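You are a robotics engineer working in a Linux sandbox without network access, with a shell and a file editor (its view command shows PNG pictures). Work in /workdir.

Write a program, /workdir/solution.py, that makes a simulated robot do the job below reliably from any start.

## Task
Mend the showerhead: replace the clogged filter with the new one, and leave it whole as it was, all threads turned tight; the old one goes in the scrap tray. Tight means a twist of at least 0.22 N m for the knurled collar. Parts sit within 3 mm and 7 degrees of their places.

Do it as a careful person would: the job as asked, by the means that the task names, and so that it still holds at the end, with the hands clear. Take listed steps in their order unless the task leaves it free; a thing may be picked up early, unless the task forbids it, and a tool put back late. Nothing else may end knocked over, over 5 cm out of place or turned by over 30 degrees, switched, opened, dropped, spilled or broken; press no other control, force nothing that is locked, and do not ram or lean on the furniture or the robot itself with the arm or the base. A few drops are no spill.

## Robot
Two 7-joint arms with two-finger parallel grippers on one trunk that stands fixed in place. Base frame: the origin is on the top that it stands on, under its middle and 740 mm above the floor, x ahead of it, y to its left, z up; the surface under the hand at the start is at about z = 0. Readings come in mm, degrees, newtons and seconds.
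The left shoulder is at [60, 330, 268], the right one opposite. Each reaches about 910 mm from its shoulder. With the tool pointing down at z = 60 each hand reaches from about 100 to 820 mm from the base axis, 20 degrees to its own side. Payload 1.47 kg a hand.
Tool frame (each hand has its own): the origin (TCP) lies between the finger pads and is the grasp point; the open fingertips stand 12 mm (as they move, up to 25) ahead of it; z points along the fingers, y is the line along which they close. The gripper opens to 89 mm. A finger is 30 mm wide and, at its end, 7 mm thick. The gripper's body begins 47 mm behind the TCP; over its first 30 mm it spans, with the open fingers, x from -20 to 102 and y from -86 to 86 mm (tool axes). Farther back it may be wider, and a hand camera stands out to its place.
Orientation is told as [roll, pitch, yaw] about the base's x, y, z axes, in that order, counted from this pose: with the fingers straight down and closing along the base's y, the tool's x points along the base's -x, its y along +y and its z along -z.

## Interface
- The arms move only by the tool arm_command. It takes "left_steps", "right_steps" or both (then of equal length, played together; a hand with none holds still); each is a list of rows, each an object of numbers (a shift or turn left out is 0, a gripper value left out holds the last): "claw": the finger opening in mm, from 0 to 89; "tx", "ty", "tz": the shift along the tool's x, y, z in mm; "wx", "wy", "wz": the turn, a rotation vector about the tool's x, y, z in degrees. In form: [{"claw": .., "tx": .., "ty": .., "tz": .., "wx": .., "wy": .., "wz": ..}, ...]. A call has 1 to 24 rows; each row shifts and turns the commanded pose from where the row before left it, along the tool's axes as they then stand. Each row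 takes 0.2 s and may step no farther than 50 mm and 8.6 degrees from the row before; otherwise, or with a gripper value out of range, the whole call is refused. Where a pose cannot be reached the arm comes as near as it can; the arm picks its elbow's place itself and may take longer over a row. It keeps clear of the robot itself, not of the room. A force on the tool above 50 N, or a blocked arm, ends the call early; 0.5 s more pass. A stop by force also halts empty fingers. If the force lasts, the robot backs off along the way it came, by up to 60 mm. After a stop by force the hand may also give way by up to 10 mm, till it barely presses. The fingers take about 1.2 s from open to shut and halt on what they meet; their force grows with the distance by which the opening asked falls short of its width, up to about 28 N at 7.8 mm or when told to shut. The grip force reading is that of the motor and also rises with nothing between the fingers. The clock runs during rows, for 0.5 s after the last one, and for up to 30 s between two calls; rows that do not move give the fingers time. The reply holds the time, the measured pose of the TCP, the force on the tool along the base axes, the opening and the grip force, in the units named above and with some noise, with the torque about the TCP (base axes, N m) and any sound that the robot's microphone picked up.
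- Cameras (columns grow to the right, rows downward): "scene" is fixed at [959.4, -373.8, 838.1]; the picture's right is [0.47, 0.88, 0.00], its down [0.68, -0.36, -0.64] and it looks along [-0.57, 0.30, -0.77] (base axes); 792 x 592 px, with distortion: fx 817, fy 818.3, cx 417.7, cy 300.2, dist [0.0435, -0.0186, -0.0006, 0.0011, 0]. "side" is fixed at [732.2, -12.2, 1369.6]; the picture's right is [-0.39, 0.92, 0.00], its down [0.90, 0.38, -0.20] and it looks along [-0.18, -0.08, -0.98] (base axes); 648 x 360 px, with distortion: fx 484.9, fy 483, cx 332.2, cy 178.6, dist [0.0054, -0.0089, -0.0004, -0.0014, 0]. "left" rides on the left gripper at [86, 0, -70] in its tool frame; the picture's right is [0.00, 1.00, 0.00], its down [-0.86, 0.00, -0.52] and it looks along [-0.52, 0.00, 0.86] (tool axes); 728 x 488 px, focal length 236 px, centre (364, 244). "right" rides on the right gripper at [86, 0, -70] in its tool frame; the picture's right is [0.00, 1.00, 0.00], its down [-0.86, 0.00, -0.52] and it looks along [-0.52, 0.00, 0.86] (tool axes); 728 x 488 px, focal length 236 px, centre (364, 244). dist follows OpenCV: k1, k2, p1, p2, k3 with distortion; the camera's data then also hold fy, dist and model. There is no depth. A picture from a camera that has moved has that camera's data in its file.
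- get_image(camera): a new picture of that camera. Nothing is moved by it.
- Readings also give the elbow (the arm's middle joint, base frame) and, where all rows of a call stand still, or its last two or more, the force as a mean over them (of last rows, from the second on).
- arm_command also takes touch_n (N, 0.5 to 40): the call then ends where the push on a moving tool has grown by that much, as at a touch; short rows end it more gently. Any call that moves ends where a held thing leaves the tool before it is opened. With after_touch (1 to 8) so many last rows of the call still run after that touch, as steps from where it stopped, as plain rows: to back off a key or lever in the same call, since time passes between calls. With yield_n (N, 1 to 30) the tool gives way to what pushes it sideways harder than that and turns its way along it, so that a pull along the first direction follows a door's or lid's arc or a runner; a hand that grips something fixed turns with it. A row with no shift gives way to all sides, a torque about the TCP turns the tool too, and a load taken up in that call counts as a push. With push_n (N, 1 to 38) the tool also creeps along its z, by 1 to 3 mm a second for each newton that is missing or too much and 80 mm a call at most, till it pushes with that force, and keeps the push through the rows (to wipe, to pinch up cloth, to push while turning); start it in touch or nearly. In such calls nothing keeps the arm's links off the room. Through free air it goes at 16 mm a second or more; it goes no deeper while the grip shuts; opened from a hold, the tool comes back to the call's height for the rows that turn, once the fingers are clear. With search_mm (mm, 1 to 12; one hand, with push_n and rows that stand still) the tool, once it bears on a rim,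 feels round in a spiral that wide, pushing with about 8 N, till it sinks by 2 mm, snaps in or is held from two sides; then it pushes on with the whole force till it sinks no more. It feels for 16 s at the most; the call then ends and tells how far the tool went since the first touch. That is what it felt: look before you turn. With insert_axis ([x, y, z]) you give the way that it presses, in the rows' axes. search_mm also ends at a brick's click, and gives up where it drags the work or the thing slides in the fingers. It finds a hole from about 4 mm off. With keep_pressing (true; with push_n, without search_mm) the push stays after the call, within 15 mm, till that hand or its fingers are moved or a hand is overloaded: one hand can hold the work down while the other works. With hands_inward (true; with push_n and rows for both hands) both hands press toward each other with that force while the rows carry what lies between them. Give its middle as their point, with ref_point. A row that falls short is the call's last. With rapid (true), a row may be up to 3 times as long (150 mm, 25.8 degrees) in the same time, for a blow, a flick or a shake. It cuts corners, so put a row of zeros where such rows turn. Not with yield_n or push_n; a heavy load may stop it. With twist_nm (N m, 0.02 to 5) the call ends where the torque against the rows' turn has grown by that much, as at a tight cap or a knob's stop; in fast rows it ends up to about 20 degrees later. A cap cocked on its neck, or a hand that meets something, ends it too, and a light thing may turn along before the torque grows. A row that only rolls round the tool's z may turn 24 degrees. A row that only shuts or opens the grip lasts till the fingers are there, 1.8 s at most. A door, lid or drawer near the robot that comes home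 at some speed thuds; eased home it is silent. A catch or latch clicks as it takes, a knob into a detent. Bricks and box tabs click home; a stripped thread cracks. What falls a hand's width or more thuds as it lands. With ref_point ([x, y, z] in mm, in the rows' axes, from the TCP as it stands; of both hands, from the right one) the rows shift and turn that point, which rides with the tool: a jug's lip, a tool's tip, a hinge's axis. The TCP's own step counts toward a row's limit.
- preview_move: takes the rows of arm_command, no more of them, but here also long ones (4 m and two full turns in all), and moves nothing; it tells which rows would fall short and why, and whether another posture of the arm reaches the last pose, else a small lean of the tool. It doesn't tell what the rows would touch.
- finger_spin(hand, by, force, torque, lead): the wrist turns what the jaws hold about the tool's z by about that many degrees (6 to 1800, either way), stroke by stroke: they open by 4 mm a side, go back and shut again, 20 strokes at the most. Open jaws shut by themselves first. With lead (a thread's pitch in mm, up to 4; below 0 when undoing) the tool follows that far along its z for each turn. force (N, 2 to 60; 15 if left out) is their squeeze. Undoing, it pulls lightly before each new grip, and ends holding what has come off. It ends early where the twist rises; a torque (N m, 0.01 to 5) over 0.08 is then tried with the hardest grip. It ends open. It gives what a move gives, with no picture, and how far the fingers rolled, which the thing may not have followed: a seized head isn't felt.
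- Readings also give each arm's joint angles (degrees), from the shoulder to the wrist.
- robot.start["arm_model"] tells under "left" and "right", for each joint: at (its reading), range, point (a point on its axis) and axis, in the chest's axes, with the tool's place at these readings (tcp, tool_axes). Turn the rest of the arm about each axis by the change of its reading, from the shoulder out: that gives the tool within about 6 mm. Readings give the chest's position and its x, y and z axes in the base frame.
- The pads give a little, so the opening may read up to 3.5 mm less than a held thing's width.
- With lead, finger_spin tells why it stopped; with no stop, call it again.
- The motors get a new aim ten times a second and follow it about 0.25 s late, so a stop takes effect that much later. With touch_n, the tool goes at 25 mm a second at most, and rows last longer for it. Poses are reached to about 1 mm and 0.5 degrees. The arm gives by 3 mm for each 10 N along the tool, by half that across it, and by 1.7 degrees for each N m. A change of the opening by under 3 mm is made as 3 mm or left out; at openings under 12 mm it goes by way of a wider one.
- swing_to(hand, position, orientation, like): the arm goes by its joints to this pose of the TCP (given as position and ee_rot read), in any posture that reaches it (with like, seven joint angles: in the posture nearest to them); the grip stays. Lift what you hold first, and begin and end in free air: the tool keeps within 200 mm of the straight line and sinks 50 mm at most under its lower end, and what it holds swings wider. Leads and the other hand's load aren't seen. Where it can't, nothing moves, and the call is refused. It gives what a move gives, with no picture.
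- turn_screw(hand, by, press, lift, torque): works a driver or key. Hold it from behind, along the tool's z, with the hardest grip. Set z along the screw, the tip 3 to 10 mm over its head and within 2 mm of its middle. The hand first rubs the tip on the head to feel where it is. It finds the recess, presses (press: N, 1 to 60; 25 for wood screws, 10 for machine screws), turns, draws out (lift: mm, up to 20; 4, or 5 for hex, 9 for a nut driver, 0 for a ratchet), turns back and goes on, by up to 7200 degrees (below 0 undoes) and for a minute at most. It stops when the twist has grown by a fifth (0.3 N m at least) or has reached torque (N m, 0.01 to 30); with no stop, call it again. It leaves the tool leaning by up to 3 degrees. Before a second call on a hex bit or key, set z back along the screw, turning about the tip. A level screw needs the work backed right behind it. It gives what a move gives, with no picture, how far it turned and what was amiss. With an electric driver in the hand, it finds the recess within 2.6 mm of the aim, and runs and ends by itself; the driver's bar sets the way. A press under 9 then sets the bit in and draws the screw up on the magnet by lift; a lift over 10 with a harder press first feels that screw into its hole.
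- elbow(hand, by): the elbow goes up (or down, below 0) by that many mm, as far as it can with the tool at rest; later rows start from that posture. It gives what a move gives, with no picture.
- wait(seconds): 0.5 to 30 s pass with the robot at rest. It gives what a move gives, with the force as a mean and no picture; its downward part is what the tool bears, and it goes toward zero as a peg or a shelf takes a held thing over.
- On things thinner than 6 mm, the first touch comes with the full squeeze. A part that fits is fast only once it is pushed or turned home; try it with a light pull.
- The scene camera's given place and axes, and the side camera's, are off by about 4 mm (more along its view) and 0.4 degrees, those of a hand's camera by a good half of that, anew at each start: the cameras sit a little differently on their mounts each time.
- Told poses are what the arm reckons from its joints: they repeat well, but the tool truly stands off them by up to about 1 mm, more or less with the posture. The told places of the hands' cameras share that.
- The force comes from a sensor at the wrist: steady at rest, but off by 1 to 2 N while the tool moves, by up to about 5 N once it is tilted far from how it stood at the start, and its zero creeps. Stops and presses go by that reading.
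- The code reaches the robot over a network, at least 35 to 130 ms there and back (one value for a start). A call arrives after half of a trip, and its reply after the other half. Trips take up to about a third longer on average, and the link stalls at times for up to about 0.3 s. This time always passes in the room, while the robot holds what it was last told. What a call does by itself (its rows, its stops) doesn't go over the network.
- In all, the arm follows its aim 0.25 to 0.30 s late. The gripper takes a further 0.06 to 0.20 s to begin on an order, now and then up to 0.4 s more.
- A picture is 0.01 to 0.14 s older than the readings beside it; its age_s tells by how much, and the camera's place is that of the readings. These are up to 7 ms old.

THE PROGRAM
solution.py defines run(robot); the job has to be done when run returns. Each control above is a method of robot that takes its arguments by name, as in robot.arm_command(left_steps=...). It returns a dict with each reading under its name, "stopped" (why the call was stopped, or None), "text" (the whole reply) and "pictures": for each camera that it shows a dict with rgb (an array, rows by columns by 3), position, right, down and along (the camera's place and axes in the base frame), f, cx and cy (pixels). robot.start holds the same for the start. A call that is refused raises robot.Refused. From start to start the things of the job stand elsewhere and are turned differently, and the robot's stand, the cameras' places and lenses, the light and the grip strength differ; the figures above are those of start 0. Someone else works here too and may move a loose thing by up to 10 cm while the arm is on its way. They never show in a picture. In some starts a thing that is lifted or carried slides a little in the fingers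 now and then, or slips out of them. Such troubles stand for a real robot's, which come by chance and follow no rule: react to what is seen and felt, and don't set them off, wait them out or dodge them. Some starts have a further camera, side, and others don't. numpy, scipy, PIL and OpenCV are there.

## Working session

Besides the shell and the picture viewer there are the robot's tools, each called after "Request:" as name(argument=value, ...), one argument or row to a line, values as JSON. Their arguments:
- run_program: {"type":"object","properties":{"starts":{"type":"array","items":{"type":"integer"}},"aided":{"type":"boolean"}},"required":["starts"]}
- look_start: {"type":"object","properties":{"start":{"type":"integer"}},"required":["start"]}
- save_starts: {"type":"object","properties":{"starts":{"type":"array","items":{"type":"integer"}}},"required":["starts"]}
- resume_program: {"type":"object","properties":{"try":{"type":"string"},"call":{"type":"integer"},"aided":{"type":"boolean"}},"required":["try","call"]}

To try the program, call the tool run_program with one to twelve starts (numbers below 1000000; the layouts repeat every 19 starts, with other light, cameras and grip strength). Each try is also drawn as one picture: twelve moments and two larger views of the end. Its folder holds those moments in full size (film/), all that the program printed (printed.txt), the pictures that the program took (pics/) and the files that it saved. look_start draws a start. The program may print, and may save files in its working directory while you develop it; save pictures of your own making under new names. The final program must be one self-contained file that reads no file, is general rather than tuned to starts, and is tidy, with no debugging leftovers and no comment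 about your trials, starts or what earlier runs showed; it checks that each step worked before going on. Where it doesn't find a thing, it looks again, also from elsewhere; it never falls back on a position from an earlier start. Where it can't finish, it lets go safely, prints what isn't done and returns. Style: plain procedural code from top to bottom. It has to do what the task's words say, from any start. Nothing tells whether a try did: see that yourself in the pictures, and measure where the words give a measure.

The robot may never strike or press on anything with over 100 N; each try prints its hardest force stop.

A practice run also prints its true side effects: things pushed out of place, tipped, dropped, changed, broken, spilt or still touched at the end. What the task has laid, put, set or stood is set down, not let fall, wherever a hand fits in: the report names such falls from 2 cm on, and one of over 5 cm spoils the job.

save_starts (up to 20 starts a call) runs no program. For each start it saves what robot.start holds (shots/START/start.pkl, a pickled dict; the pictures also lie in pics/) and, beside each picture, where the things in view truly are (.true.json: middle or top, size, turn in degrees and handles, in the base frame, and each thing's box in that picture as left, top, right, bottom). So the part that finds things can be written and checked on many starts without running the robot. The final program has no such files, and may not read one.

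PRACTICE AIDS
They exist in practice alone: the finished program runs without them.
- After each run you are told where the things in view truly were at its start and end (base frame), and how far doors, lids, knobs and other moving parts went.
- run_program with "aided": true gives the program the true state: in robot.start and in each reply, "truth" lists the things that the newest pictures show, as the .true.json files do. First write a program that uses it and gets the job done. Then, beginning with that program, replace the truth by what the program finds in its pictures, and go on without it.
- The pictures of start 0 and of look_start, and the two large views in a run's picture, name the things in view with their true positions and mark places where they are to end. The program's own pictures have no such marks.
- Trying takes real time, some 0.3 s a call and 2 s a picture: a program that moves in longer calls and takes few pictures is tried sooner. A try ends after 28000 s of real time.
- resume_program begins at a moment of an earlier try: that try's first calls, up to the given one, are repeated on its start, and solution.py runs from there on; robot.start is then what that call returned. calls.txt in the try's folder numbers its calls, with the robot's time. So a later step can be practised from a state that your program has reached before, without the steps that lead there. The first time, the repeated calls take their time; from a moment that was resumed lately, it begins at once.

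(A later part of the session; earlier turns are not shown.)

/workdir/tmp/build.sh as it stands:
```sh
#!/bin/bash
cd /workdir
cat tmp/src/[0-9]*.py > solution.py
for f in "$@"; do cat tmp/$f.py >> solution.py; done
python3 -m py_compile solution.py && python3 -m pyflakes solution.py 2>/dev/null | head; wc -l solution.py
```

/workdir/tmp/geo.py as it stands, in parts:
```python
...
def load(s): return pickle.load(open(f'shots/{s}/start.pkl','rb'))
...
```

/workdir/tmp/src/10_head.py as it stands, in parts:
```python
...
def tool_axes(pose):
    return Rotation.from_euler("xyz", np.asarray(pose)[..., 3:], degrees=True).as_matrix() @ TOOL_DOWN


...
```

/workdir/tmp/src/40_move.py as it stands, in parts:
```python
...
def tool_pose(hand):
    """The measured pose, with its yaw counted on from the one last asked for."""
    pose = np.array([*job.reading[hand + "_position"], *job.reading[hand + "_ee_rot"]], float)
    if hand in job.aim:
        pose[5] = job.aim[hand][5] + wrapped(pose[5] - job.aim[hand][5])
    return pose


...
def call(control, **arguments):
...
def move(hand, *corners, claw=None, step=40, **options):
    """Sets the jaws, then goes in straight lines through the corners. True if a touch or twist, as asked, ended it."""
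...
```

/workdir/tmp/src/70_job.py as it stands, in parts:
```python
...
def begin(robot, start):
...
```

```bash
cd /workdir; grep -v "^   travel" runs/017_start0/printed.txt | cut -c1-215 | head -150; ls runs/017_start0 runs/017_start0/pics | head -30; cat tmp/t_tcp.py tmp/t_inhand.py
```

```text
== [c0 p0 t0] survey [] cpu 1
   head [402.5, -73.8, 0.0] tray [698.0, -4.0, -10.0] leaflet [286.2, 120.0, 6.2] ['scene', 'right', 'left', 'side']
== [c10 p4 t19] search ['new filter'] cpu 14
   spot [c14 p8 t19] new filter 0.66 ([263.0, -80.0, 30.0], [0.0, 0.0, 1.0])
== [c14 p8 t19] choose_hand [] cpu 17
   hand right [ 70. 190.] [60.0, 250.0]
== [c14 p8 t19] calibrate [] cpu 19
   make_way left [310.0, 230.0, 420.0, 0.0, -0.0, 287.0]
      move [c22 p9 t48] False [398.3, -74.4, 119.6, 0.1, -0.1, -300.2] goal [398.6, -75.1, 120.0, 0.0, 0.0, 60.0] F [-0.2, 0.1, 0.1] T [-0.01, -0.03, 0.0] w 75.9 
      move [c24 p10 t51] False [398.6, -74.7, 119.3, 0.1, -0.2, -236.8] goal [398.7, -75.0, 120.0, 0.0, 0.0, 123.3] F [-0.2, 0.3, 0.0] T [-0.04, -0.03, -0.01] w 75.9 
      move [c26 p11 t54] False [398.5, -75.1, 119.3, -0.1, -0.2, -173.5] goal [398.9, -75.5, 120.0, 0.0, 0.0, 186.7] F [-0.2, 0.1, 0.1] T [0.0, -0.03, 0.0] w 75.9 
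      move [c28 p12 t57] False [397.3, -75.3, 119.6, -0.3, 0.1, -109.8] goal [398.1, -75.5, 120.0, 0.0, 0.0, 250.0] F [-0.1, 0.1, 0.0] T [-0.01, -0.02, 0.0] w 75.9 
   head [398.6, -75.4, 0.0] error [0.18, 0.07, 1.09] [0.8, 0.68, 0.69, 0.78, 0.82] TRUE [400.0, -75.0, 96.0] tilt 0 yaw 0.0
== [c30 p13 t59] unscrew [] cpu 22
      move [c35 p13 t71] False [397.9, -75.6, 93.0, 0.1, -0.1, -289.8] goal [398.6, -75.4, 92.9, 0.0, 0.0, 70.0] F [-0.2, -0.1, 0.0] T [0.02, -0.03, 0.01] w 68.1 
      move [c60 p13 t152] True [399.4, -74.8, 93.7, 0.1, 0.6, -170.3] goal [398.6, -75.4, 108.3, 0.0, 0.0, 190.0] F [2.8, -1.8, 0.1] T [0.7, 0.08, -0.04] w 55.9 
      move [c64 p13 t164] True [399.6, -74.9, 95.2, -0.1, 0.6, -169.9] goal [398.6, -75.4, 108.9, 0.0, 0.0, 190.0] F [2.4, 2.1, 1.3] T [0.2, -0.02, -0.01] w 55.9 
      move [c68 p13 t176] False [397.1, -75.5, 104.9, -0.2, 0.2, -170.1] goal [398.6, -75.4, 108.9, 0.0, 0.0, 190.0] F [-0.3, 0.1, -0.3] T [-0.02, -0.05, -0.01] w 55.9 
== [c68 p13 t176] bring ['collar', 'table'] cpu 23
   grip  [c72 p14 t182] collar [0.79, 0.79] in hand [0.6, -0.5, 11.7] -0.0 change [0.6, -0.5, -2.2] -> [519.8, -74.3, 86.5] TRUE [519.0, -75.0, 86.0] tilt 0 yaw 115.0
      move [c74 p14 t188] True [518.1, -75.0, 22.2, 0.0, 0.1, -169.9] goal [518.6, -75.4, 14.1, 0.0, 0.0, 190.0] F [-0.2, -0.1, 0.4] T [0.02, -0.03, 0.01] w 55.9 [518.6, -74.4, 10.5]
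   sight [c76 p15 t189] collar right [0.79] table [517.7, -76.5, 10.5] [0.01, 0.0, 1.0] TRUE [519.0, -76.0, 10.0] tilt 0 yaw 115.0
== [c77 p15 t192] bring ['face', 'table'] cpu 26
   sight [c82 p16 t199] face right [0.78] head [396.4, -75.0, 96.2] [0.0, -0.0, 1.0] TRUE [398.0, -75.0, 96.0] tilt 0 yaw 0.0
      move [c84 p16 t202] False [396.5, -75.5, 116.3, -0.1, 0.1, -229.8] goal [396.4, -75.0, 116.2, 0.0, 0.0, 130.0] F [-0.7, -0.1, 0.1] T [0.01, -0.1, -0.01] w 63.2 
   grip  [c89 p17 t210] face [0.13, 0.21] in hand [-0.5, -0.0, 20.1] 0.2 change [0.0, 0.0, 0.0] -> [399.1, -195.8, 90.2] TRUE [398.0, -196.0, 15.0] tilt 0 yaw 16.0
Trouble: something lies on the place.
Trouble: the face slipped out of the fingers.
   spot [c95 p21 t215] face 0.58 ([401.0, -193.0, 15.2], [0.0, 0.0, 1.0])
== [c95 p21 t215] bring ['disc', 'table'] cpu 37
   sight [c99 p22 t228] disc right [0.95] head [397.2, -75.5, 101.5] [0.0, -0.0, 1.0] TRUE [398.0, -76.0, 102.0] tilt 0 yaw -1.0
      move [c101 p22 t232] False [397.5, -75.6, 122.1, 0.0, 0.1, -229.9] goal [397.2, -75.5, 122.4, 0.0, 0.0, 130.0] F [-0.8, 0.0, 0.2] T [-0.01, -0.11, -0.01] w 54.3 
   grip  [c106 p23 t238] disc [0.88, 0.88] in hand [0.6, -0.5, 21.0] 0.3 change [0.9, -0.5, 0.5] -> [303.5, -171.3, 78.1] TRUE [303.0, -172.0, 79.0] tilt 0 yaw -1.0
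      move [c108 p23 t244] True [302.9, -171.7, 25.3, 0.1, 0.5, -230.0] goal [302.7, -171.6, 15.1, 0.0, 0.3, -229.9] F [-0.5, -0.1, 0.4] T [0.01, -0.08, -0.01] w 35.1 [303.7, -172.0, 4.3]
   sight [c110 p24 t246] disc right [0.96] table [302.1, -172.5, 4.5] [0.0, -0.01, 1.0] TRUE [303.0, -172.0, 5.0] tilt 0 yaw -1.0
== [c111 p24 t249] bring ['old filter', 'tray'] cpu 43
   sight [c116 p25 t254] old filter right [0.72] head [397.2, -75.1, 74.0] [0.0, -0.0, 1.0] TRUE [399.0, -75.0, 74.0] tilt 0 yaw 0.0
      move [c118 p25 t258] False [396.9, -75.1, 107.3, 0.0, 0.0, -230.0] goal [397.2, -75.1, 107.4, 0.0, 0.0, 130.0] F [-0.6, -0.1, 0.3] T [0.0, -0.08, -0.01] w 54.3 
   grip  [c123 p26 t266] old filter [0.53, 0.59] in hand [-10.6, 0.4, 51.6] -5.6 change [-10.7, 0.4, 18.3] -> [670.8, 7.3, 85.6] TRUE [679.0, -1.0, 104.0] tilt 1 yaw 0.0
Trouble: the old filter has slid in the fingers.
   grip  [c129 p29 t274] old filter [0.54, 0.6] in hand [-1.1, -0.2, 34.7] 1.9 change [9.5, -0.7, -16.9] -> [691.3, -14.0, 121.2] TRUE [691.0, -15.0, 122.0] tilt 6 yaw -80.0
Trouble: the old filter has slid in the fingers.
   grip  [c134 p32 t280] old filter [0.47, 0.59] in hand [-9.4, -0.7, 50.4] -6.1 change [-8.3, -0.5, 15.7] -> [673.5, 6.1, 89.4] TRUE [680.0, -2.0, 106.0] tilt 2 yaw 0.0
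Trouble: the old filter has slid in the fingers.
   grip  [c140 p35 t288] old filter [0.6, 0.62] in hand [-6.3, -0.8, 44.7] -6.1 change [3.1, -0.1, -5.7] -> [695.6, -6.5, 110.3] TRUE [690.0, -13.0, 120.0] tilt 6 yaw -80.0
Trouble: the old filter has slid in the fingers.
   grip  [c145 p38 t293] old filter [0.57, 0.66] in hand [0.6, -0.8, 34.2] -0.2 change [6.9, -0.0, -10.5] -> [693.4, -10.1, 115.2] TRUE [693.0, -11.0, 115.0] tilt 6 yaw -80.0
Trouble: the old filter has slid in the fingers.
   grip  [c151 p41 t303] old filter [0.67, 0.65] in hand [1.0, -0.9, 33.7] -0.2 change [0.4, -0.1, -0.6] -> [678.0, 0.5, 105.3] TRUE [679.0, -1.0, 105.0] tilt 1 yaw 120.0
      move [c155 p43 t310] True [679.1, -1.6, 68.0, 0.0, -0.2, -109.9] goal [678.9, -1.4, 58.3, 0.0, 0.0, -110.0] F [-0.9, -0.1, 0.7] T [0.07, -0.14, -0.01] w 34.1 [678.5, -0.5, 34.3]
   sight [c157 p44 t312] old filter right [0.76] tray [678.5, -2.7, 34.0] [0.0, -0.0, 1.0] TRUE [680.0, -2.0, 34.0] tilt 0 yaw 120.0
== [c158 p44 t314] bring ['new filter', 'head'] cpu 61
   sight [c162 p45 t321] new filter right [0.8] table [267.0, -77.9, 30.0] [0.0, 0.0, 1.0] TRUE [269.0, -78.0, 30.0] tilt 0 yaw 75.0
      move [c164 p45 t326] False [267.1, -78.3, 62.9, -0.1, -0.1, -229.9] goal [267.0, -77.9, 63.4, 0.0, 0.0, 130.0] F [-0.9, -0.3, 0.4] T [0.04, -0.14, -0.02] w 53.6 
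   sight [c165 p46 t326] new filter right [0.75] table [266.7, -77.7, 30.2] [-0.0, 0.0, 1.0] TRUE [269.0, -78.0, 30.0] tilt 0 yaw 75.0
   grip  [c171 p47 t335] new filter [0.38, 0.42] in hand [1.5, -0.1, 46.5] 16.3 change [2.2, -0.1, 13.7] -> [399.5, -77.7, 144.7] TRUE [399.0, -78.0, 158.0] tilt 0 yaw 74.0
Trouble: the new filter has turned in the fingers.
   grip  [c175 p48 t340] new filter [0.43, 0.73] in hand [0.7, -0.5, 32.1] 1.2 change [-0.8, -0.5, -14.4] -> [395.9, -71.7, 171.3] TRUE [396.0, -72.0, 170.0] tilt 16 yaw 73.0
Trouble: the new filter has turned in the fingers.
   grip  [c178 p49 t344] new filter [0.4, 0.41] in hand [-9.9, -0.8, 50.2] -6.2 change [-10.6, -0.3, 18.1] -> [392.1, -68.2, 140.2] TRUE [399.0, -77.0, 157.0] tilt 2 yaw 74.0
      move [c180 p49 t350] True [408.3, -87.0, 145.1, 0.3, -6.4, -230.1] goal [407.8, -87.6, 118.9, 0.0, -6.2, -229.9] F [-1.2, -0.7, 0.7] T [0.02, -0.15, -0.03] w 33.5 [398.8, -74.8, 96.3]
   grip  [c182 p50 t352] new filter [0.22, 0.37] in hand [-2.1, -1.0, 62.0] 23.9 change [7.8, -0.2, 11.8] -> [402.9, -80.7, 146.4] TRUE [407.0, -86.0, 174.0] tilt 6 yaw 74.0
Trouble: the new filter has turned in the fingers.
   grip  [c186 p51 t358] new filter [0.42, 0.58] in hand [-1.4, -0.6, 41.5] -10.2 change [0.7, 0.4, -20.5] -> [391.8, -71.8, 176.8] TRUE [391.0, -72.0, 185.0] tilt 24 yaw 92.0
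Trouble: the new filter has turned in the fingers.
   grip  [c189 p52 t363] new filter [0.13, 0.29] in hand [-1.4, -0.6, 41.5] -10.2 change [0.0, 0.0, 0.0] -> [399.3, -75.8, 158.1] TRUE [400.0, -80.0, 166.0] tilt 10 yaw 54.0
      move [c191 p52 t370] True [402.0, -83.1, 126.1, -0.4, -10.3, -249.8] goal [401.0, -83.8, 110.6, 0.0, -10.2, -249.9] F [1.3, 2.7, -1.7] T [0.02, -0.32, -0.08] w 33.5 [399.8, -74.5, 85.5]
   grip  [c193 p53 t372] new filter [0.1, 0.27] in hand [-1.4, -0.6, 41.5] -10.2 change [0.0, 0.0, 0.0] -> [398.8, -75.2, 158.8] TRUE [400.0, -79.0, 167.0] tilt 10 yaw 54.0
      move [c195 p53 t379] True [402.2, -83.6, 126.4, -0.3, -10.4, -249.9] goal [401.0, -83.8, 110.6, 0.0, -10.2, -249.9] F [0.1, 2.6, 0.0] T [0.04, -0.23, -0.07] w 33.5 [399.9, -75.0, 85.9]
   grip  [c197 p54 t380] new filter [0.16, 0.27] in hand [-1.4, -0.6, 41.5] -10.2 change [0.0, 0.0, 0.0] -> [398.5, -76.0, 158.2] TRUE [400.0, -80.0, 166.0] tilt 10 yaw 54.0
      move [c199 p54 t388] True [402.7, -82.9, 126.0, 0.1, -10.1, -249.9] goal [401.9, -83.8, 110.6, 0.0, -10.2, -249.9] F [-1.0, 2.2, -1.5] T [0.0, -0.2, -0.06] w 33.5 [400.2, -74.6, 85.4]
   grip  [c201 p55 t389] new filter [0.16, 0.27] in hand [-1.4, -0.6, 41.5] -10.2 change [0.0, 0.0, 0.0] -> [400.3, -76.4, 159.2] TRUE [402.0, -80.0, 167.0] tilt 10 yaw 54.0
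      move [c203 p55 t396] True [402.2, -82.8, 125.4, 0.0, -9.9, -249.8] goal [401.0, -82.9, 110.6, 0.0, -10.2, -249.9] F [-0.1, 0.7, -1.8] T [-0.1, -0.25, -0.07] w 33.5 [399.8, -74.6, 84.8]
   grip  [c205 p56 t398] new filter [0.12, 0.29] in hand [-1.4, -0.6, 41.5] -10.2 change [0.0, 0.0, 0.0] -> [399.6, -74.5, 159.0] TRUE [401.0, -79.0, 167.0] tilt 10 yaw 54.0
      move [c207 p56 t405] True [401.8, -83.6, 126.6, -0.7, -10.4, -249.7] goal [400.1, -83.8, 110.6, 0.0, -10.2, -249.9] F [1.1, 3.1, -2.8] T [0.04, -0.3, -0.06] w 33.5 [399.8, -74.9, 86.1]
   grip  [c209 p57 t407] new filter [0.15, 0.27] in hand [-1.4, -0.6, 41.5] -10.2 change [0.0, 0.0, 0.0] -> [397.8, -77.5, 159.0] TRUE [399.0, -81.0, 166.0] tilt 10 yaw 54.0
      move [c211 p57 t414] True [402.4, -84.2, 128.5, -0.3, -10.8, -249.5] goal [401.0, -84.7, 110.6, 0.0, -10.2, -249.9] F [-0.3, 4.1, -2.3] T [0.17, -0.31, -0.08] w 33.5 [400.0, -75.3, 88.0]
   grip  [c213 p58 t416] new filter [0.18, 0.24] in hand [-1.4, -0.6, 41.5] -10.2 change [0.0, 0.0, 0.0] -> [399.1, -78.9, 158.6] TRUE [400.0, -82.0, 167.0] tilt 11 yaw 54.0
      move [c215 p58 t422] True [403.0, -84.6, 129.0, 0.1, -10.8, -249.4] goal [402.6, -83.8, 110.6, 0.0, -10.2, -249.9] F [-1.4, 3.5, -1.3] T [0.11, -0.17, -0.04] w 33.5 [400.3, -75.9, 88.5]
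   grip  [c217 p59 t424] new filter [0.19, 0.26] in hand [-1.4, -0.6, 41.5] -10.2 change [0.0, 0.0, 0.0] -> [401.8, -78.0, 159.0] TRUE [403.0, -81.0, 167.0] tilt 12 yaw 54.0
      move [c219 p59 t430] True [403.2, -84.1, 142.1, 0.2, -10.0, -250.0] goal [401.8, -82.4, 110.6, 0.0, -10.2, -249.9] F [-1.3, -0.7, -0.3] T [-0.07, -0.16, -0.04] w 33.3 [400.7, -75.9, 101.5]
   grip  [c221 p60 t431] new filter [0.16, 0.28] in hand [-1.4, -0.6, 41.5] -10.2 change [0.0, 0.0, 0.0] -> [400.6, -75.4, 158.9] TRUE [401.0, -78.0, 162.0] tilt 10 yaw 53.0
      move [c223 p60 t438] True [401.7, -83.8, 131.0, -0.6, -9.8, -250.1] goal [400.2, -82.4, 110.6, 0.0, -10.2, -249.9] F [2.2, 1.9, -2.3] T [-0.07, -0.36, -0.07] w 33.3 [399.8, -75.5, 90.4]
   grip  [c225 p61 t440] new filter [0.13, 0.25] in hand [-1.4, -0.6, 41.5] -10.2 change [0.0, 0.0, 0.0] -> [398.3, -75.7, 159.2] TRUE [399.0, -79.0, 163.0] tilt 10 yaw 53.0
      move [c227 p61 t446] True [401.5, -84.5, 131.9, -1.0, -10.3, -249.7] goal [399.4, -83.8, 110.6, 0.0, -10.2, -249.9] F [2.7, 3.8, -3.1] T [0.12, -0.44, -0.1] w 33.3 [399.7, -75.8, 91.4]
   grip  [c229 p62 t448] new filter [0.14, 0.31] in hand [-0.1, -0.9, 61.3] 22.1 change [1.3, -0.3, 19.8] -> [395.7, -76.3, 139.6] TRUE [397.0, -81.0, 162.0] tilt 10 yaw 54.0
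Trouble: the new filter has turned in the fingers.
   grip  [c234 p63 t454] new filter [0.38, 0.68] in hand [-1.3, -0.7, 40.3] -1.8 change [-1.2, 0.2, -21.0] -> [392.2, -69.1, 177.2] TRUE [393.0, -70.0, 181.0] tilt 22 yaw 72.0
Trouble: the new filter has turned in the fingers.
   grip  [c237 p64 t460] new filter [0.66, 0.67] in hand [-1.5, -0.7, 40.8] -1.8 change [-0.3, 0.0, 0.5] -> [398.8, -75.7, 157.7] TRUE [401.0, -75.0, 160.0] tilt 2 yaw 174.0
      move [c239 p64 t469] True [401.1, -73.4, 111.9, 0.0, -1.9, -129.6] goal [400.9, -73.7, 110.7, 0.0, -1.8, -129.9] F [-2.1, -0.7, 1.0] T [0.0, -0.13, -0.01] w 33.3 [398.7, -75.2, 71.2]
   sight [c241 p65 t470] new filter right [0.69] head [398.3, -76.5, 73.9] [-0.0, -0.0, 1.0] TRUE [401.0, -75.0, 74.0] tilt 0 yaw 174.0
== [c242 p65 t472] bring ['disc', 'head'] cpu 91
   sight [c246 p66 t478] disc right [0.96] table [302.4, -172.7, 4.5] [0.0, -0.0, 1.0] TRUE [303.0, -172.0, 5.0] tilt 0 yaw -1.0
      move [c248 p66 t484] False [303.6, -172.5, 25.2, -0.2, -0.2, -229.7] goal [302.4, -172.7, 25.3, 0.0, 0.0, -229.9] F [-1.1, -0.1, 0.3] T [0.0, -0.16, -0.01] w 54.3 
   sight [c249 p67 t484] disc right [0.95] table [302.1, -172.4, 4.6] [0.01, -0.0, 1.0] TRUE [303.0, -172.0, 5.0] tilt 0 yaw -1.0
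   grip  [c255 p68 t493] disc [0.76, 0.76] in hand [-2.3, -0.3, 23.8] 0.3 change [-1.4, -0.3, 3.1] -> [398.2, -74.7, 129.4] TRUE [399.0, -76.0, 133.0] tilt 1 yaw -1.0
      move [c257 p68 t498] False [399.7, -77.4, 122.5, -0.1, 0.4, -229.8] goal [399.6, -77.9, 121.3, 0.0, 0.3, -229.7] F [-1.0, 1.1, 2.0] T [0.07, -0.15, -0.01] w 35.1 [398.6, -75.5, 98.7]
   sight [c259 p69 t500] disc right [0.93] head [398.1, -76.9, 101.5] [-0.0, 0.0, 1.0] TRUE [399.0, -77.0, 102.0] tilt 0 yaw -3.0
== [c260 p69 t501] bring ['face', 'head'] cpu 95
   sight [c264 p70 t506] face right [0.9] table [397.3, -196.1, 15.3] [0.0, -0.0, 1.0] TRUE [398.0, -196.0, 15.0] tilt 0 yaw 16.0
      move [c266 p70 t511] False [397.3, -196.1, 35.5, -0.1, 0.1, -259.9] goal [397.3, -196.1, 35.2, 0.0, 0.0, -259.8] F [-0.8, 0.0, 0.5] T [0.0, -0.12, -0.02] w 63.2 
   sight [c267 p71 t511] face right [0.82] table [397.0, -196.1, 15.3] [0.0, 0.0, 1.0] TRUE [398.0, -196.0, 15.0] tilt 0 yaw 16.0
   grip  [c272 p72 t520] face [0.4, 0.5] in hand [-6.1, 0.9, 40.0] 31.3 change [-6.1, 0.9, 19.8] -> [397.0, -70.0, 123.3] TRUE [399.0, -76.0, 143.0] tilt 0 yaw 17.0
Trouble: the face has turned in the fingers.
   grip  [c276 p73 t526] face [0.5, 0.62] in hand [-5.6, 1.3, 24.3] 6.0 change [0.5, 0.4, -15.7] -> [396.9, -68.0, 156.7] TRUE [399.0, -70.0, 163.0] tilt 31 yaw 15.0
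Trouble: the face has turned in the fingers.
   grip  [c279 p74 t530] face [0.62, 0.62] in hand [-5.7, 1.2, 42.2] 30.6 change [-0.1, -0.0, 17.9] -> [399.2, -77.1, 125.6] TRUE [401.0, -80.0, 148.0] tilt 6 yaw 17.0
Trouble: the face has turned in the fingers.
   grip  [c283 p75 t535] face [0.54, 0.65] in hand [-2.5, 1.2, 22.7] -0.8 change [3.2, -0.0, -19.5] -> [397.1, -68.0, 161.5] TRUE [399.0, -69.0, 165.0] tilt 30 yaw 16.0
Trouble: the face has turned in the fingers.
   grip  [c286 p76 t540] face [0.41, 0.61] in hand [-8.3, 1.8, 42.9] 30.8 change [-5.8, 0.6, 20.2] -> [398.8, -69.9, 123.4] TRUE [400.0, -79.0, 146.0] tilt 1 yaw -3.0
Trouble: the face has turned in the fingers.
   grip  [c290 p77 t546] face [0.56, 0.54] in hand [-11.6, 1.5, 47.3] 30.8 change [-3.4, -0.3, 4.4] -> [399.3, -74.8, 137.7] TRUE [400.0, -71.0, 167.0] tilt 30 yaw 15.0
      move [c292 p77 t552] True [397.2, -62.4, 148.4, 0.1, 30.6, -259.6] goal [397.3, -61.9, 138.7, 0.0, 30.8, -259.9] F [-0.8, 0.0, 1.4] T [0.07, -0.06, 0.04] w 43.7 [398.2, -76.5, 101.8]
   grip  [c294 p78 t553] face [0.53, 0.85] in hand [-8.9, 0.4, 26.8] 6.3 change [2.7, -1.1, -20.5] -> [397.6, -68.3, 162.0] TRUE [399.0, -72.0, 172.0] tilt 30 yaw 16.0
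Trouble: the face has turned in the fingers.
   grip  [c297 p79 t559] face [0.87, 0.87] in hand [-7.4, -0.4, 25.1] 6.3 change [1.5, -0.8, -1.7] -> [399.2, -74.7, 144.8] TRUE [406.0, -75.0, 150.0] tilt 6 yaw 97.0
      move [c299 p79 t564] True [403.5, -76.9, 141.3, -0.5, 6.4, -180.0] goal [402.9, -76.6, 117.9, 0.0, 6.3, -179.9] F [-0.6, -0.1, 1.3] T [0.0, -0.12, -0.01] w 43.7 [399.0, -76.2, 115.6]
   grip  [c301 p80 t565] face [0.82, 0.86] in hand [-7.6, -0.3, 25.4] 12.2 change [-0.2, 0.1, 0.3] -> [397.8, -77.5, 143.1] TRUE [405.0, -78.0, 149.0] tilt 1 yaw 98.0
      move [c303 p80 t570] True [400.5, -77.2, 141.5, -0.1, 12.3, -180.0] goal [400.3, -76.5, 118.5, 0.0, 12.2, -179.9] F [-1.0, -0.1, 1.1] T [-0.02, -0.1, -0.02] w 43.7 [398.5, -76.8, 115.1]
   grip  [c305 p81 t571] face [0.73, 0.78] in hand [-7.8, -0.4, 24.9] 13.4 change [-0.2, -0.1, -0.5] -> [398.1, -77.6, 144.5] TRUE [404.0, -78.0, 150.0] tilt 2 yaw 99.0
      move [c307 p81 t577] True [402.0, -77.8, 141.0, -0.1, 13.4, -180.0] goal [401.0, -76.5, 118.2, 0.0, 13.4, -179.9] F [-0.9, 0.1, 1.8] T [-0.02, -0.07, -0.02] w 43.2 [400.2, -77.3, 115.0]
   grip  [c309 p82 t578] face [0.79, 0.83] in hand [-6.1, -0.3, 23.6] 20.6 change [1.7, 0.1, -1.3] -> [401.1, -77.5, 145.7] TRUE [406.0, -78.0, 150.0] tilt 1 yaw 100.0
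Trouble: the face has turned in the fingers.
   grip  [c313 p83 t585] face [0.82, 0.87] in hand [-6.5, -0.3, 24.0] 20.6 change [-0.4, 0.0, 0.5] -> [398.4, -75.5, 142.3] TRUE [398.0, -79.0, 148.0] tilt 7 yaw 0.0
      move [c315 p83 t590] True [398.4, -74.1, 142.2, -0.3, 20.6, -279.8] goal [398.4, -73.7, 116.9, 0.0, 20.6, -279.9] F [-1.0, 0.1, 1.2] T [0.04, -0.13, 0.03] w 43.2 [398.4, -76.6, 117.4]
   grip  [c317 p84 t591] face [0.85, 0.85] in hand [-6.6, -0.3, 23.7] 20.6 change [-0.1, 0.0, -0.4] -> [398.5, -77.2, 143.6] TRUE [398.0, -81.0, 150.0] tilt 6 yaw 0.0
      move [c319 p84 t596] True [398.8, -74.2, 141.0, -0.2, 20.9, -279.9] goal [398.4, -73.9, 116.6, 0.0, 20.6, -279.9] F [-0.9, 0.2, 0.5] T [0.01, -0.12, 0.02] w 43.2 [398.7, -76.5, 116.5]
   grip  [c321 p85 t597] face [0.84, 0.85] in hand [-2.9, -0.7, 18.4] 25.4 change [3.7, -0.4, -5.3] -> [397.9, -79.4, 149.5] TRUE [397.0, -81.0, 149.0] tilt 3 yaw 1.0
      move [c323 p85 t601] True [400.6, -71.4, 141.3, 0.0, 25.3, -279.8] goal [399.5, -70.8, 110.0, 0.0, 25.4, -279.9] F [-0.9, 0.5, 1.6] T [0.04, -0.11, 0.03] w 43.2 [400.4, -76.7, 123.4]
   grip  [c325 p86 t602] face [0.86, 0.88] in hand [-2.0, -0.6, 19.9] 20.8 change [0.9, 0.0, 1.4] -> [399.9, -79.0, 141.9] TRUE [400.0, -79.0, 143.0] tilt 6 yaw 1.0
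      move [c327 p86 t610] True [398.7, -70.7, 115.4, -0.2, 20.8, -280.0] goal [398.6, -70.0, 111.4, 0.0, 20.8, -279.9] F [-1.0, 0.1, 1.5] T [0.03, -0.12, 0.03] w 43.2 [398.5, -75.9, 96.1]
   sight [c329 p87 t611] face right [0.82] head [397.3, -75.8, 96.3] [0.0, -0.0, 1.0] TRUE [399.0, -76.0, 96.0] tilt 0 yaw 2.0
== [c330 p87 t613] bring ['collar', 'head'] cpu 124
   sight [c334 p88 t619] collar right [0.77] table [517.4, -75.9, 10.3] [0.01, 0.0, 1.0] TRUE [519.0, -76.0, 10.0] tilt 0 yaw 115.0
      move [c336 p88 t625] False [517.5, -76.5, 24.0, 0.1, 0.0, -170.1] goal [517.4, -75.9, 24.3, 0.0, 0.0, -170.0] F [-0.8, 0.2, 0.8] T [-0.04, -0.13, -0.01] w 76.4 
   sight [c337 p89 t625] collar right [0.79] table [517.8, -76.1, 10.6] [0.01, 0.0, 1.0] TRUE [519.0, -76.0, 10.0] tilt 0 yaw 115.0
   grip  [c342 p90 t633] collar [0.69, 0.7] in hand [1.8, -0.4, 14.1] 0.3 change [1.4, -0.4, 0.7] -> [400.0, -75.5, 137.2] TRUE [399.0, -77.0, 137.0] tilt 0 yaw 115.0
      move [c344 p90 t640] True [396.3, -76.1, 105.0, 0.0, 0.7, -170.1] goal [396.2, -76.4, 95.0, 0.0, 0.3, -170.1] F [-0.2, 0.6, 0.8] T [0.01, -0.16, -0.03] w 55.9 [398.2, -75.3, 90.9]
   grip  [c346 p91 t642] collar [0.67, 0.67] in hand [1.8, -0.4, 14.1] 0.3 change [-0.0, 0.0, 0.0] -> [397.6, -76.9, 138.5] TRUE [397.0, -78.0, 138.0] tilt 1 yaw 115.0
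      move [c348 p91 t648] True [395.8, -76.6, 105.2, 0.0, 0.6, -170.1] goal [396.2, -76.4, 95.0, 0.0, 0.3, -170.1] F [-1.3, 0.1, 1.3] T [-0.02, -0.14, -0.01] w 55.9 [397.6, -75.8, 91.1]
   grip  [c350 p92 t650] collar [0.67, 0.67] in hand [1.7, -0.4, 14.1] 0.3 change [-0.0, -0.0, 0.0] -> [397.4, -76.7, 138.4] TRUE [397.0, -78.0, 138.0] tilt 1 yaw 115.0
      move [c352 p92 t658] True [398.3, -75.1, 99.5, -0.1, 0.8, -170.0] goal [397.1, -76.4, 95.1, 0.0, 0.3, -170.1] F [0.6, 2.3, 0.3] T [0.06, -0.19, -0.02] w 55.9 [400.1, -74.3, 85.4]
   sight [c354 p93 t659] collar right [0.39, 0.45] head [395.5, -75.4, 85.0] [0.0, 0.0, 1.0] TRUE [400.0, -75.0, 85.0] tilt 0 yaw 115.0
== [c355 p93 t662] screw_on [] cpu 132
      move [c359 p93 t668] False [399.3, -76.3, 98.8, 0.0, 0.1, -170.0] goal [398.6, -75.4, 98.9, 0.0, 0.0, 190.0] F [-1.1, 0.0, 0.8] T [-0.02, -0.15, -0.03] w 68.4 
      move [c362 p93 t675] False [399.6, -74.5, 98.9, -0.1, -0.1, -290.1] goal [398.6, -75.4, 97.3, 0.0, 0.0, 70.0] F [2.1, 5.0, 0.6] T [-0.14, -0.14, 0.01] w 55.9 
      move [c365 p93 t686] False [399.6, -74.3, 96.3, -0.3, -0.2, -290.0] goal [398.6, -75.4, 94.6, 0.0, 0.0, 70.0] F [0.1, 3.4, 2.0] T [0.0, -0.05, -0.04] w 55.9 
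      move [c368 p93 t696] False [399.5, -74.5, 93.1, -0.1, -0.1, -290.0] goal [398.6, -75.4, 91.9, 0.0, 0.0, 70.0] F [2.8, 5.5, 0.7] T [-0.14, -0.07, 0.0] w 55.9 
runs/017_start0:
calls.txt
film
film.png
pics
printed.txt
solution.py

runs/017_start0/pics:
000_left.json
000_left.png
000_right.json
000_right.png
000_scene.json
000_scene.png
000_side.json
000_side.png
009_scene.json
009_scene.png
010_right.json
010_right.png
011_left.json
011_left.png
012_side.json
012_side.png
013_scene.json
013_scene.png
014_right.json
014_right.png
015_left.json
exec(open('tmp/dev.py').read())
d=geo.load(0); begin(None,d)
print(job.mount['right'][0], job.mount['left'][0]); print(job.mount['right'][1])
for f in sorted(glob.glob('runs/017_start0/pics/*right.png'))[3:14]:
    p=geo.pic(f[:-4]); v=make_view('right',p,None)
    print(f[-14:],v.tcp.round(2),Rotation.from_matrix(v.tool@TOOL_DOWN).as_euler('xyz',degrees=True).round(2))
print({k:v for k,v in p.items() if k!='rgb'})
exec(open('tmp/dev.py').read())
d=geo.load(0); begin(None,d)
job.head=np.array([398.5,-75.4,0]); job.tray=np.array([698.,-4,-10]); job.mount_error['right']=np.array([.26,.01,.81])
job.aim['left']=np.array([310,280,340,0,0,285.]); job.reading['left_position']=[310,280,340]
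fs=sorted(glob.glob('runs/016_start0/pics/*right.png'))
ims=[]
for idx,name,w,c in ((7,'collar',56,[0,0,13.9]),(10,'face',43.7,[.4,0,19.8]),(13,'disc',35,[-.6,0,20.8]),(16,'old filter',34,[.4,0,33.2])):
    f=fs[idx]; p=geo.pic(f[:-4]); job.reading['right_width']=w
    for n in job.parts: job.parts[n].where='lost'
    v=make_view('right',p,name); c=np.array(c,float)
    for give in ((1,.3,.01,.3,1,.3),(3,.3,3,.3,6,.3),(3,3,3,.3,.3,.3)):
        s,ce,ax=best_fit(v,name,[(spread(v.tcp+v.tool@c,2,1,v.tool.T[::2]),UP)],give,v.tool)
        print(f,name,round(s,2),((ce-v.tcp)@v.tool-c).round(2),(ax@v.tool).round(3))
    ims.append(crop(v,name,ce,ax,name,half=90,sc=4))
sheet(ims,2,'tmp/a.png')
```

```bash
cd /workdir; ls runs/017_start0/pics | wc -l; cat runs/017_start0/pics/$(ls runs/017_start0/pics | grep json | sed -n 12p); head -c 1500 runs/017_start0/calls.txt; python3 -c "
import pickle
s=pickle.load(open('shots/0/start.pkl','rb'))
for k,v in s.items():
    if k not in ('pictures','arm_model','text'): print(k,v)
for k,v in s['pictures'].items(): print(k,{a:b for a,b in v.items() if a!='rgb'})
"
```

```text
194
{"position": [732.2, -12.2, 1369.6], "right": [-0.3905, 0.9206, 0.0], "down": [0.9025, 0.3828, -0.1975], "along": [-0.1818, -0.0771, -0.9803], "f": 484.9, "cx": 332.2, "cy": 178.6, "fy": 483.0, "dist": [0.0054, -0.0089, -0.0004, -0.0014, 0], "model": "radial", "age_s": 0.053}1 4.7 s preview_move
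2 9.8 s arm_command
3 11.6 s elbow
4 12.1 s preview_move
5 17.4 s arm_command
6 19.1 s arm_command
7 19.3 s get_image
8 19.8 s get_image
9 20.2 s get_image
10 20.6 s get_image
11 27.3 s get_image
12 27.7 s get_image
13 28.0 s get_image
14 28.4 s get_image
15 34.0 s arm_command
16 35.3 s elbow
17 36.6 s preview_move
18 40.9 s arm_command
19 41.1 s preview_move
20 45.0 s arm_command
21 45.1 s get_image
22 47.9 s arm_command
23 48.1 s get_image
24 50.9 s arm_command
25 51.1 s get_image
26 54.0 s arm_command
27 54.1 s get_image
28 57.0 s arm_command
29 57.1 s get_image
30 58.6 s arm_command
31 60.3 s arm_command
32 60.9 s preview_move
33 66.3 s arm_command
34 67.6 s arm_command
35 70.7 s arm_command
36 71.8 s arm_command
37 73.8 s arm_command
38 77.6 s arm_command
39 82.7 s arm_command
40 84.5 s arm_command
41 88.2 s arm_command
42 93.0 s arm_command
43 95.0 s arm_command
44 98.8 s arm_command
45 103.1 s arm_command
46 105.1 s arm_command
47 108.8 s arm_command
48 113.7 s arm_command
49 115.8 s arm_command
50 119.5 s arm_command
51 124.2 s arm_command
52 126.2 s arm_command
53 129.9 s arm_command
54 135.1 s arm_command
55 137.1 s arm_command
56 140.8 s arm_command
57 145.1 s arm_command
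58 147.0 s arm_command
59 150.7 s arm_command
60 151.7 s arm_command
61 156.8 s arm_command
62 158.9 s arm_command
63 162.6 s arm_command
64 163.8 s arm_command
65 168.9 s arm_command
66 170.9 s arm_command
67 174.7 s arm_command
68 176.3 s arm_command
69 177.7 s elbow
70 178.stopped None
t 0.0
left_position [376.7, 107.5, 336.4]
left_ee_rot [-0.1, 0.0, 0.1]
left_wrist_force [0.0, 0.0, 0.0]
left_torque [0.0, 0.0, 0.0]
left_width 88.9
left_finger_force 0.1
left_joint angles [49.9, -18.4, -12.4, 117.3, -3.9, 80.6, -141.2]
left_elbow [41.1, 370.9, 561.9]
right_position [395.0, -240.5, 333.9]
right_ee_rot [-0.1, 0.0, 0.1]
right_wrist_force [0.0, 0.0, 0.0]
right_torque [0.0, 0.0, 0.0]
right_width 88.9
right_finger_force 0.1
right_joint angles [76.1, -39.6, -42.8, 122.7, -25.7, 88.8, -138.9]
right_elbow [56.9, -490.9, 518.0]
chest position [0.0, -0.0, 267.8]
chest axes [[1.0, -0.0004, 0.0], [0.0004, 1.0, 0.0], [0.0, 0.0, 1.0]]
scene {'position': array([ 959.4, -373.8,  838.1]), 'right': array([0.4698, 0.8828, 0.    ]), 'down': array([ 0.6774, -0.3605, -0.6412]), 'along': array([-0.566 ,  0.3012, -0.7674]), 'f': 817.0, 'cx': 417.7, 'cy': 300.2, 'fy': 818.3, 'dist': array([ 0.0435, -0.0186, -0.0006,  0.0011,  0.    ]), 'model': 'radial', 'age_s': 0.035}
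right {'position': array([ 308.6, -241.1,  403.5]), 'right': array([-9.e-04,  1.e+00, -2.e-03]), 'down': array([0.857 , 0.0018, 0.5152]), 'along': array([ 0.5152, -0.0014, -0.857 ]), 'f': 235.8, 'cx': 364.0, 'cy': 244.0, 'age_s': 0.051}
left {'position': array([291.1, 107.2, 405.6]), 'right': array([-0.001 ,  1.    , -0.0017]), 'down': array([0.8567, 0.0016, 0.5158]), 'along': array([ 0.5158, -0.0009, -0.8567]), 'f': 235.8, 'cx': 364.0, 'cy': 244.0, 'age_s': 0.049}
side {'position': array([ 732.2,  -12.2, 1369.6]), 'right': array([-0.3905,  0.9206,  0.    ]), 'down': array([ 0.9025,  0.3828, -0.1975]), 'along': array([-0.1818, -0.0771, -0.9803]), 'f': 484.9, 'cx': 332.2, 'cy': 178.6, 'fy': 483.0, 'dist': array([ 0.0054, -0.0089, -0.0004, -0.0014,  0.    ]), 'model': 'radial', 'age_s': 0.096}
```

```bash
cd /workdir; cat > tmp/exp_mount.py <<'EOF'

def run(robot):
    begin(robot, robot.start)
    np.set_printoptions(precision=2, suppress=True)
    def show(tag, hand):
        r = robot.get_image(camera=hand); p = r["pictures"][hand]
        pose = tool_pose(hand); A = tool_axes(pose)
        axes = np.array([p["right"], p["down"], p["along"]])
        nominal = np.array([[0, 1, 0], [-0.8567, 0, -0.5158], [-0.5158, 0, 0.8567]])
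        print(tag, pose, "mount", (p["position"] - pose[:3]) @ A, "rot", Rotation.from_matrix(nominal.T @ (axes @ A)).as_rotvec(degrees=True), [k for k in r if k != "pictures"][:6], p["age_s"])
    hand = "right"
    show("start", hand)
    for pose in ([398, -150, 250, 0, 0, 0], [398, -150, 200, 0, 0, 70], [398, -150, 200, 0, 0, 130], [398, -150, 200, 0, 0, 190], [500, -150, 200, 0, 20, 190], [300, -200, 200, 0, -20, 100]):
        move(hand, np.array(pose, float))
        show("moved", hand)
        show("again", hand)
        call("wait", seconds=1)
        show("waitd", hand)
        call("wait", seconds=1)
        show("waitd", hand)
EOF
tmp/build.sh exp_mount
```

```text
1493 solution.py
```

Request:
run_program(
  starts=[2],
  aided=true,
)

```text
start 2: the program crashed; ended at 13 s after 16 calls; force stops 0; side effects: none; picture: runs/018_start2/film.png
truly, at the start (base frame, mm): new filter middle [378.0, -42.0, 30.0], turned 43.0 degrees; spray face middle [500.0, -75.0, 96.0], turned 0.0 degrees; knurled collar middle [500.0, -75.0, 79.0], turned 0.0 degrees; scrap tray top [705.0, -99.0, 4.0], turned 22.0 degrees; leaflet middle [508.0, 167.0, 133.0], turned 7.0 degrees
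truly, at the end (base frame, mm): new filter middle [378.0, -42.0, 30.0], turned 43.0 degrees; spray face middle [500.0, -75.0, 96.0], turned 0.0 degrees; knurled collar middle [500.0, -75.0, 79.0], turned 0.0 degrees; scrap tray top [705.0, -99.0, 4.0], turned 22.0 degrees; leaflet middle [508.0, 167.0, 133.0], turned 7.0 degrees; scrap tray middle [705.0, -99.0, 14.0], turned 22.0 degrees
start [ 379.4 -264.4  320.9   -0.2    0.    -0.1] mount [ 85.5   -0.49 -69.6 ] rot [0.03 0.16 0.02] ['stopped', 'text', 'taken', 'truth'] 0.119
moved [ 397.8 -149.9  250.    -0.2    0.     0. ] mount [ 85.4   -0.04 -69.6 ] rot [-0.    0.13 -0.11] ['stopped', 'text', 'taken', 'truth'] 0.11
again [ 397.8 -149.9  250.    -0.2    0.     0. ] mount [ 85.2   -0.04 -69.7 ] rot [ 0.01  0.15 -0.13] ['stopped', 'text', 'taken', 'truth'] 0.093
waitd [ 398.1 -149.7  250.    -0.1    0.     0. ] mount [ 85.6   -0.22 -69.8 ] rot [-0.06  0.16 -0.12] ['stopped', 'text', 'taken', 'truth'] 0.111
waitd [ 398.1 -149.7  250.    -0.1    0.     0. ] mount [ 85.6   -0.22 -69.8 ] rot [-0.06  0.16 -0.12] ['stopped', 'text', 'taken', 'truth'] 0.119
moved [ 398.  -149.2  199.6   -0.1   -0.1   70.2] mount [ 86.23  -0.28 -69.55] rot [-0.03 -0.03 -0.09] ['stopped', 'text', 'taken', 'truth'] 0.11
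again [ 398.  -149.2  199.6   -0.1   -0.1   70.2] mount [ 86.23  -0.28 -69.55] rot [-0.04 -0.06 -0.11] ['stopped', 'text', 'taken', 'truth'] 0.107
waitd [ 397.9 -149.4  199.6   -0.1    0.1   70.1] mount [ 86.38  -0.4  -69.45] rot [-0.06  0.13 -0.04] ['stopped', 'text', 'taken', 'truth'] 0.092
waitd [ 397.9 -149.4  199.6   -0.1    0.1   70.1] mount [ 86.38  -0.4  -69.45] rot [-0.07  0.13 -0.04] ['stopped', 'text', 'taken', 'truth'] 0.119
Traceback (most recent call last):
  File "solution.py", line 1487, in run
    move(hand, np.array(pose, float))
    ~~~~^^^^^^^^^^^^^^^^^^^^^^^^^^^^^
  File "solution.py", line 778, in move
    raise Trouble(f"the {hand} arm was held up: {stopped or 'out of reach'}")
<run_path>.Trouble: the right arm was held up: out of reach
```

```bash
cd /workdir; cat > tmp/exp_mount.py <<'EOF'

def run(robot):
    begin(robot, robot.start)
    np.set_printoptions(precision=2, suppress=True, linewidth=200)
    def show(tag, hand):
        r = robot.get_image(camera=hand); p = r["pictures"][hand]
        pose = tool_pose(hand); A = tool_axes(pose)
        axes = np.array([p["right"], p["down"], p["along"]])
        nominal = np.array([[0, 1, 0], [-0.8567, 0, -0.5158], [-0.5158, 0, 0.8567]])
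        m = (p["position"] - pose[:3]) @ A
        print(tag, pose, "mount", m, "world", A @ (m - [86, 0, -70]), "rot", Rotation.from_matrix(nominal.T @ (axes @ A)).as_rotvec(degrees=True))
        return r
    hand = "right"
    r = show("start", hand)
    print(r["text"], r["taken"])
    for pose in ([398, -150, 250, 0, 0, 0], [398, -150, 200, 0, 0, -60], [398, -150, 200, 0, 0, -120], [398, -150, 200, 0, 0, -180], [398, -150, 200, 0, 0, -240], [398, -150, 200, 0, 0, -300], [398, -150, 200, 0, 0, -180], [500, -150, 200, 0, 20, -180], [300, -200, 200, 0, -20, -100], [600, -300, 100, 0, 0, -100], [600, -300, 100, 0, 0, -200]):
        try:
            move(hand, np.array(pose, float))
        except Trouble as t: print(t)
        show("moved", hand)
        call("wait", seconds=1)
        show("waitd", hand)
EOF
tmp/build.sh exp_mount
```

```text
1495 solution.py
```

Request:
run_program(
  starts=[2],
  aided=true,
)

```text
start 2: the program ran to its end; ended at 48 s after 45 calls; force stops 0; side effects: none; picture: runs/019_start2/film.png
truly, at the start (base frame, mm): new filter middle [378.0, -42.0, 30.0], turned 43.0 degrees; spray face middle [500.0, -75.0, 96.0], turned 0.0 degrees; knurled collar middle [500.0, -75.0, 79.0], turned 0.0 degrees; scrap tray top [705.0, -99.0, 4.0], turned 22.0 degrees; leaflet middle [508.0, 167.0, 133.0], turned 7.0 degrees
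truly, at the end (base frame, mm): new filter middle [378.0, -42.0, 30.0], turned 43.0 degrees; spray face middle [500.0, -75.0, 96.0], turned 0.0 degrees; knurled collar middle [500.0, -75.0, 79.0], turned 0.0 degrees; scrap tray top [705.0, -99.0, 4.0], turned 22.0 degrees; scrap tray middle [705.0, -99.0, 14.0], turned 22.0 degrees; leaflet middle [508.0, 167.0, 133.0], turned 7.0 degrees
.4 ] world [ 0.15 -1.08 -0.6 ] rot [ 0.03  0.16 -0.06]
waitd [ 398.5 -149.7  200.3    0.     0.1  -60. ] mount [ 84.95  -0.33 -69.35] world [ 0.24 -1.07 -0.65] rot [ 0.07  0.15 -0.08]
moved [ 398.  -149.4  200.3    0.1    0.  -120. ] mount [ 85.05   0.44 -69.6 ] world [-0.09 -1.04 -0.4 ] rot [0.08 0.07 0.03]
waitd [ 398.1 -149.6  200.4    0.1    0.  -119.8] mount [ 85.16   0.32 -69.6 ] world [-0.13 -0.89 -0.4 ] rot [ 0.07  0.05 -0.08]
moved [ 398.  -149.5  200.1    0.2    0.  -180.2] mount [ 85.6    0.64 -69.8 ] world [-0.4  -0.64 -0.2 ] rot [-0.01 -0.01 -0.01]
waitd [ 398.  -149.5  200.2    0.2    0.1 -180. ] mount [ 85.72   0.84 -69.55] world [-0.28 -0.84 -0.45] rot [-0.02  0.09 -0.1 ]
moved [ 397.9 -149.9  200.3    0.1    0.2 -239.9] mount [ 86.35   0.33 -69.5 ] world [-0.11 -0.47 -0.5 ] rot [-0.08  0.09  0.01]
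waitd [ 397.7 -149.8  200.3    0.1    0.1 -239.7] mount [ 86.46   0.42 -69.65] world [-0.13 -0.62 -0.35] rot [-0.08 -0.01 -0.11]
moved [ 398.  -149.5  200.     0.     0.1 -300.2] mount [ 86.35  -0.55 -69.75] world [ 0.3  -0.58 -0.25] rot [-0.07  0.04  0.02]
waitd [ 398.  -149.5  200.1    0.     0.1 -300. ] mount [ 86.39  -0.38 -69.65] world [ 0.14 -0.53 -0.35] rot [-0.08  0.04 -0.07]
moved [ 398.2 -150.   200.8    0.1   -0.2 -180.1] mount [ 85.46   0.37 -69.8 ] world [-0.54 -0.37 -0.2 ] rot [ 0.01  0.01 -0.02]
waitd [ 398.2 -150.1  200.6    0.1   -0.2 -180.1] mount [ 85.36   0.57 -69.8 ] world [-0.64 -0.57 -0.2 ] rot [ 0.03  0.02 -0.1 ]
moved [ 499.7 -149.5  200.6    0.1   19.7 -180.1] mount [ 85.17   1.12 -69.66] world [-0.67 -1.12 -0.59] rot [ 0.03 -0.08 -0.11]
waitd [ 499.6 -149.7  200.6    0.    19.9 -180.1] mount [ 85.46   0.7  -69.78] world [-0.44 -0.7  -0.39] rot [ 0.08  0.   -0.09]
moved [ 299.8 -199.7  200.2    0.3  -19.8 -100. ] mount [ 84.78   0.23 -69.32] world [-0.01 -1.4  -0.23] rot [-0.04  0.08 -0.11]
waitd [ 300.1 -200.1  200.2    0.2  -19.8 -100.2] mount [ 85.23  -0.02 -69.37] world [-0.19 -0.92 -0.33] rot [ 0.03  0.07 -0.05]
moved [ 600.3 -299.4  100.2   -0.1    0.   -99.8] mount [ 84.36   0.63 -69.8 ] world [ 0.34 -1.72 -0.2 ] rot [ 0.27  0.07 -0.28]
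waitd [ 600.3 -299.5  100.5    0.2    0.1 -100. ] mount [ 85.02   0.3  -69.65] world [ 0.13 -1.02 -0.35] rot [ 0.1   0.08 -0.05]
moved [ 600.6 -299.8  100.7    0.    -0.1 -200.2] mount [ 86.03   0.16 -69.55] world [-0.02 -0.16 -0.45] rot [0.06 0.02 0.  ]
waitd [ 600.7 -299.7  100.7    0.    -0.1 -200. ] mount [ 85.93   0.18 -69.65] world [-0.13 -0.14 -0.35] rot [ 0.04  0.02 -0.07]
```

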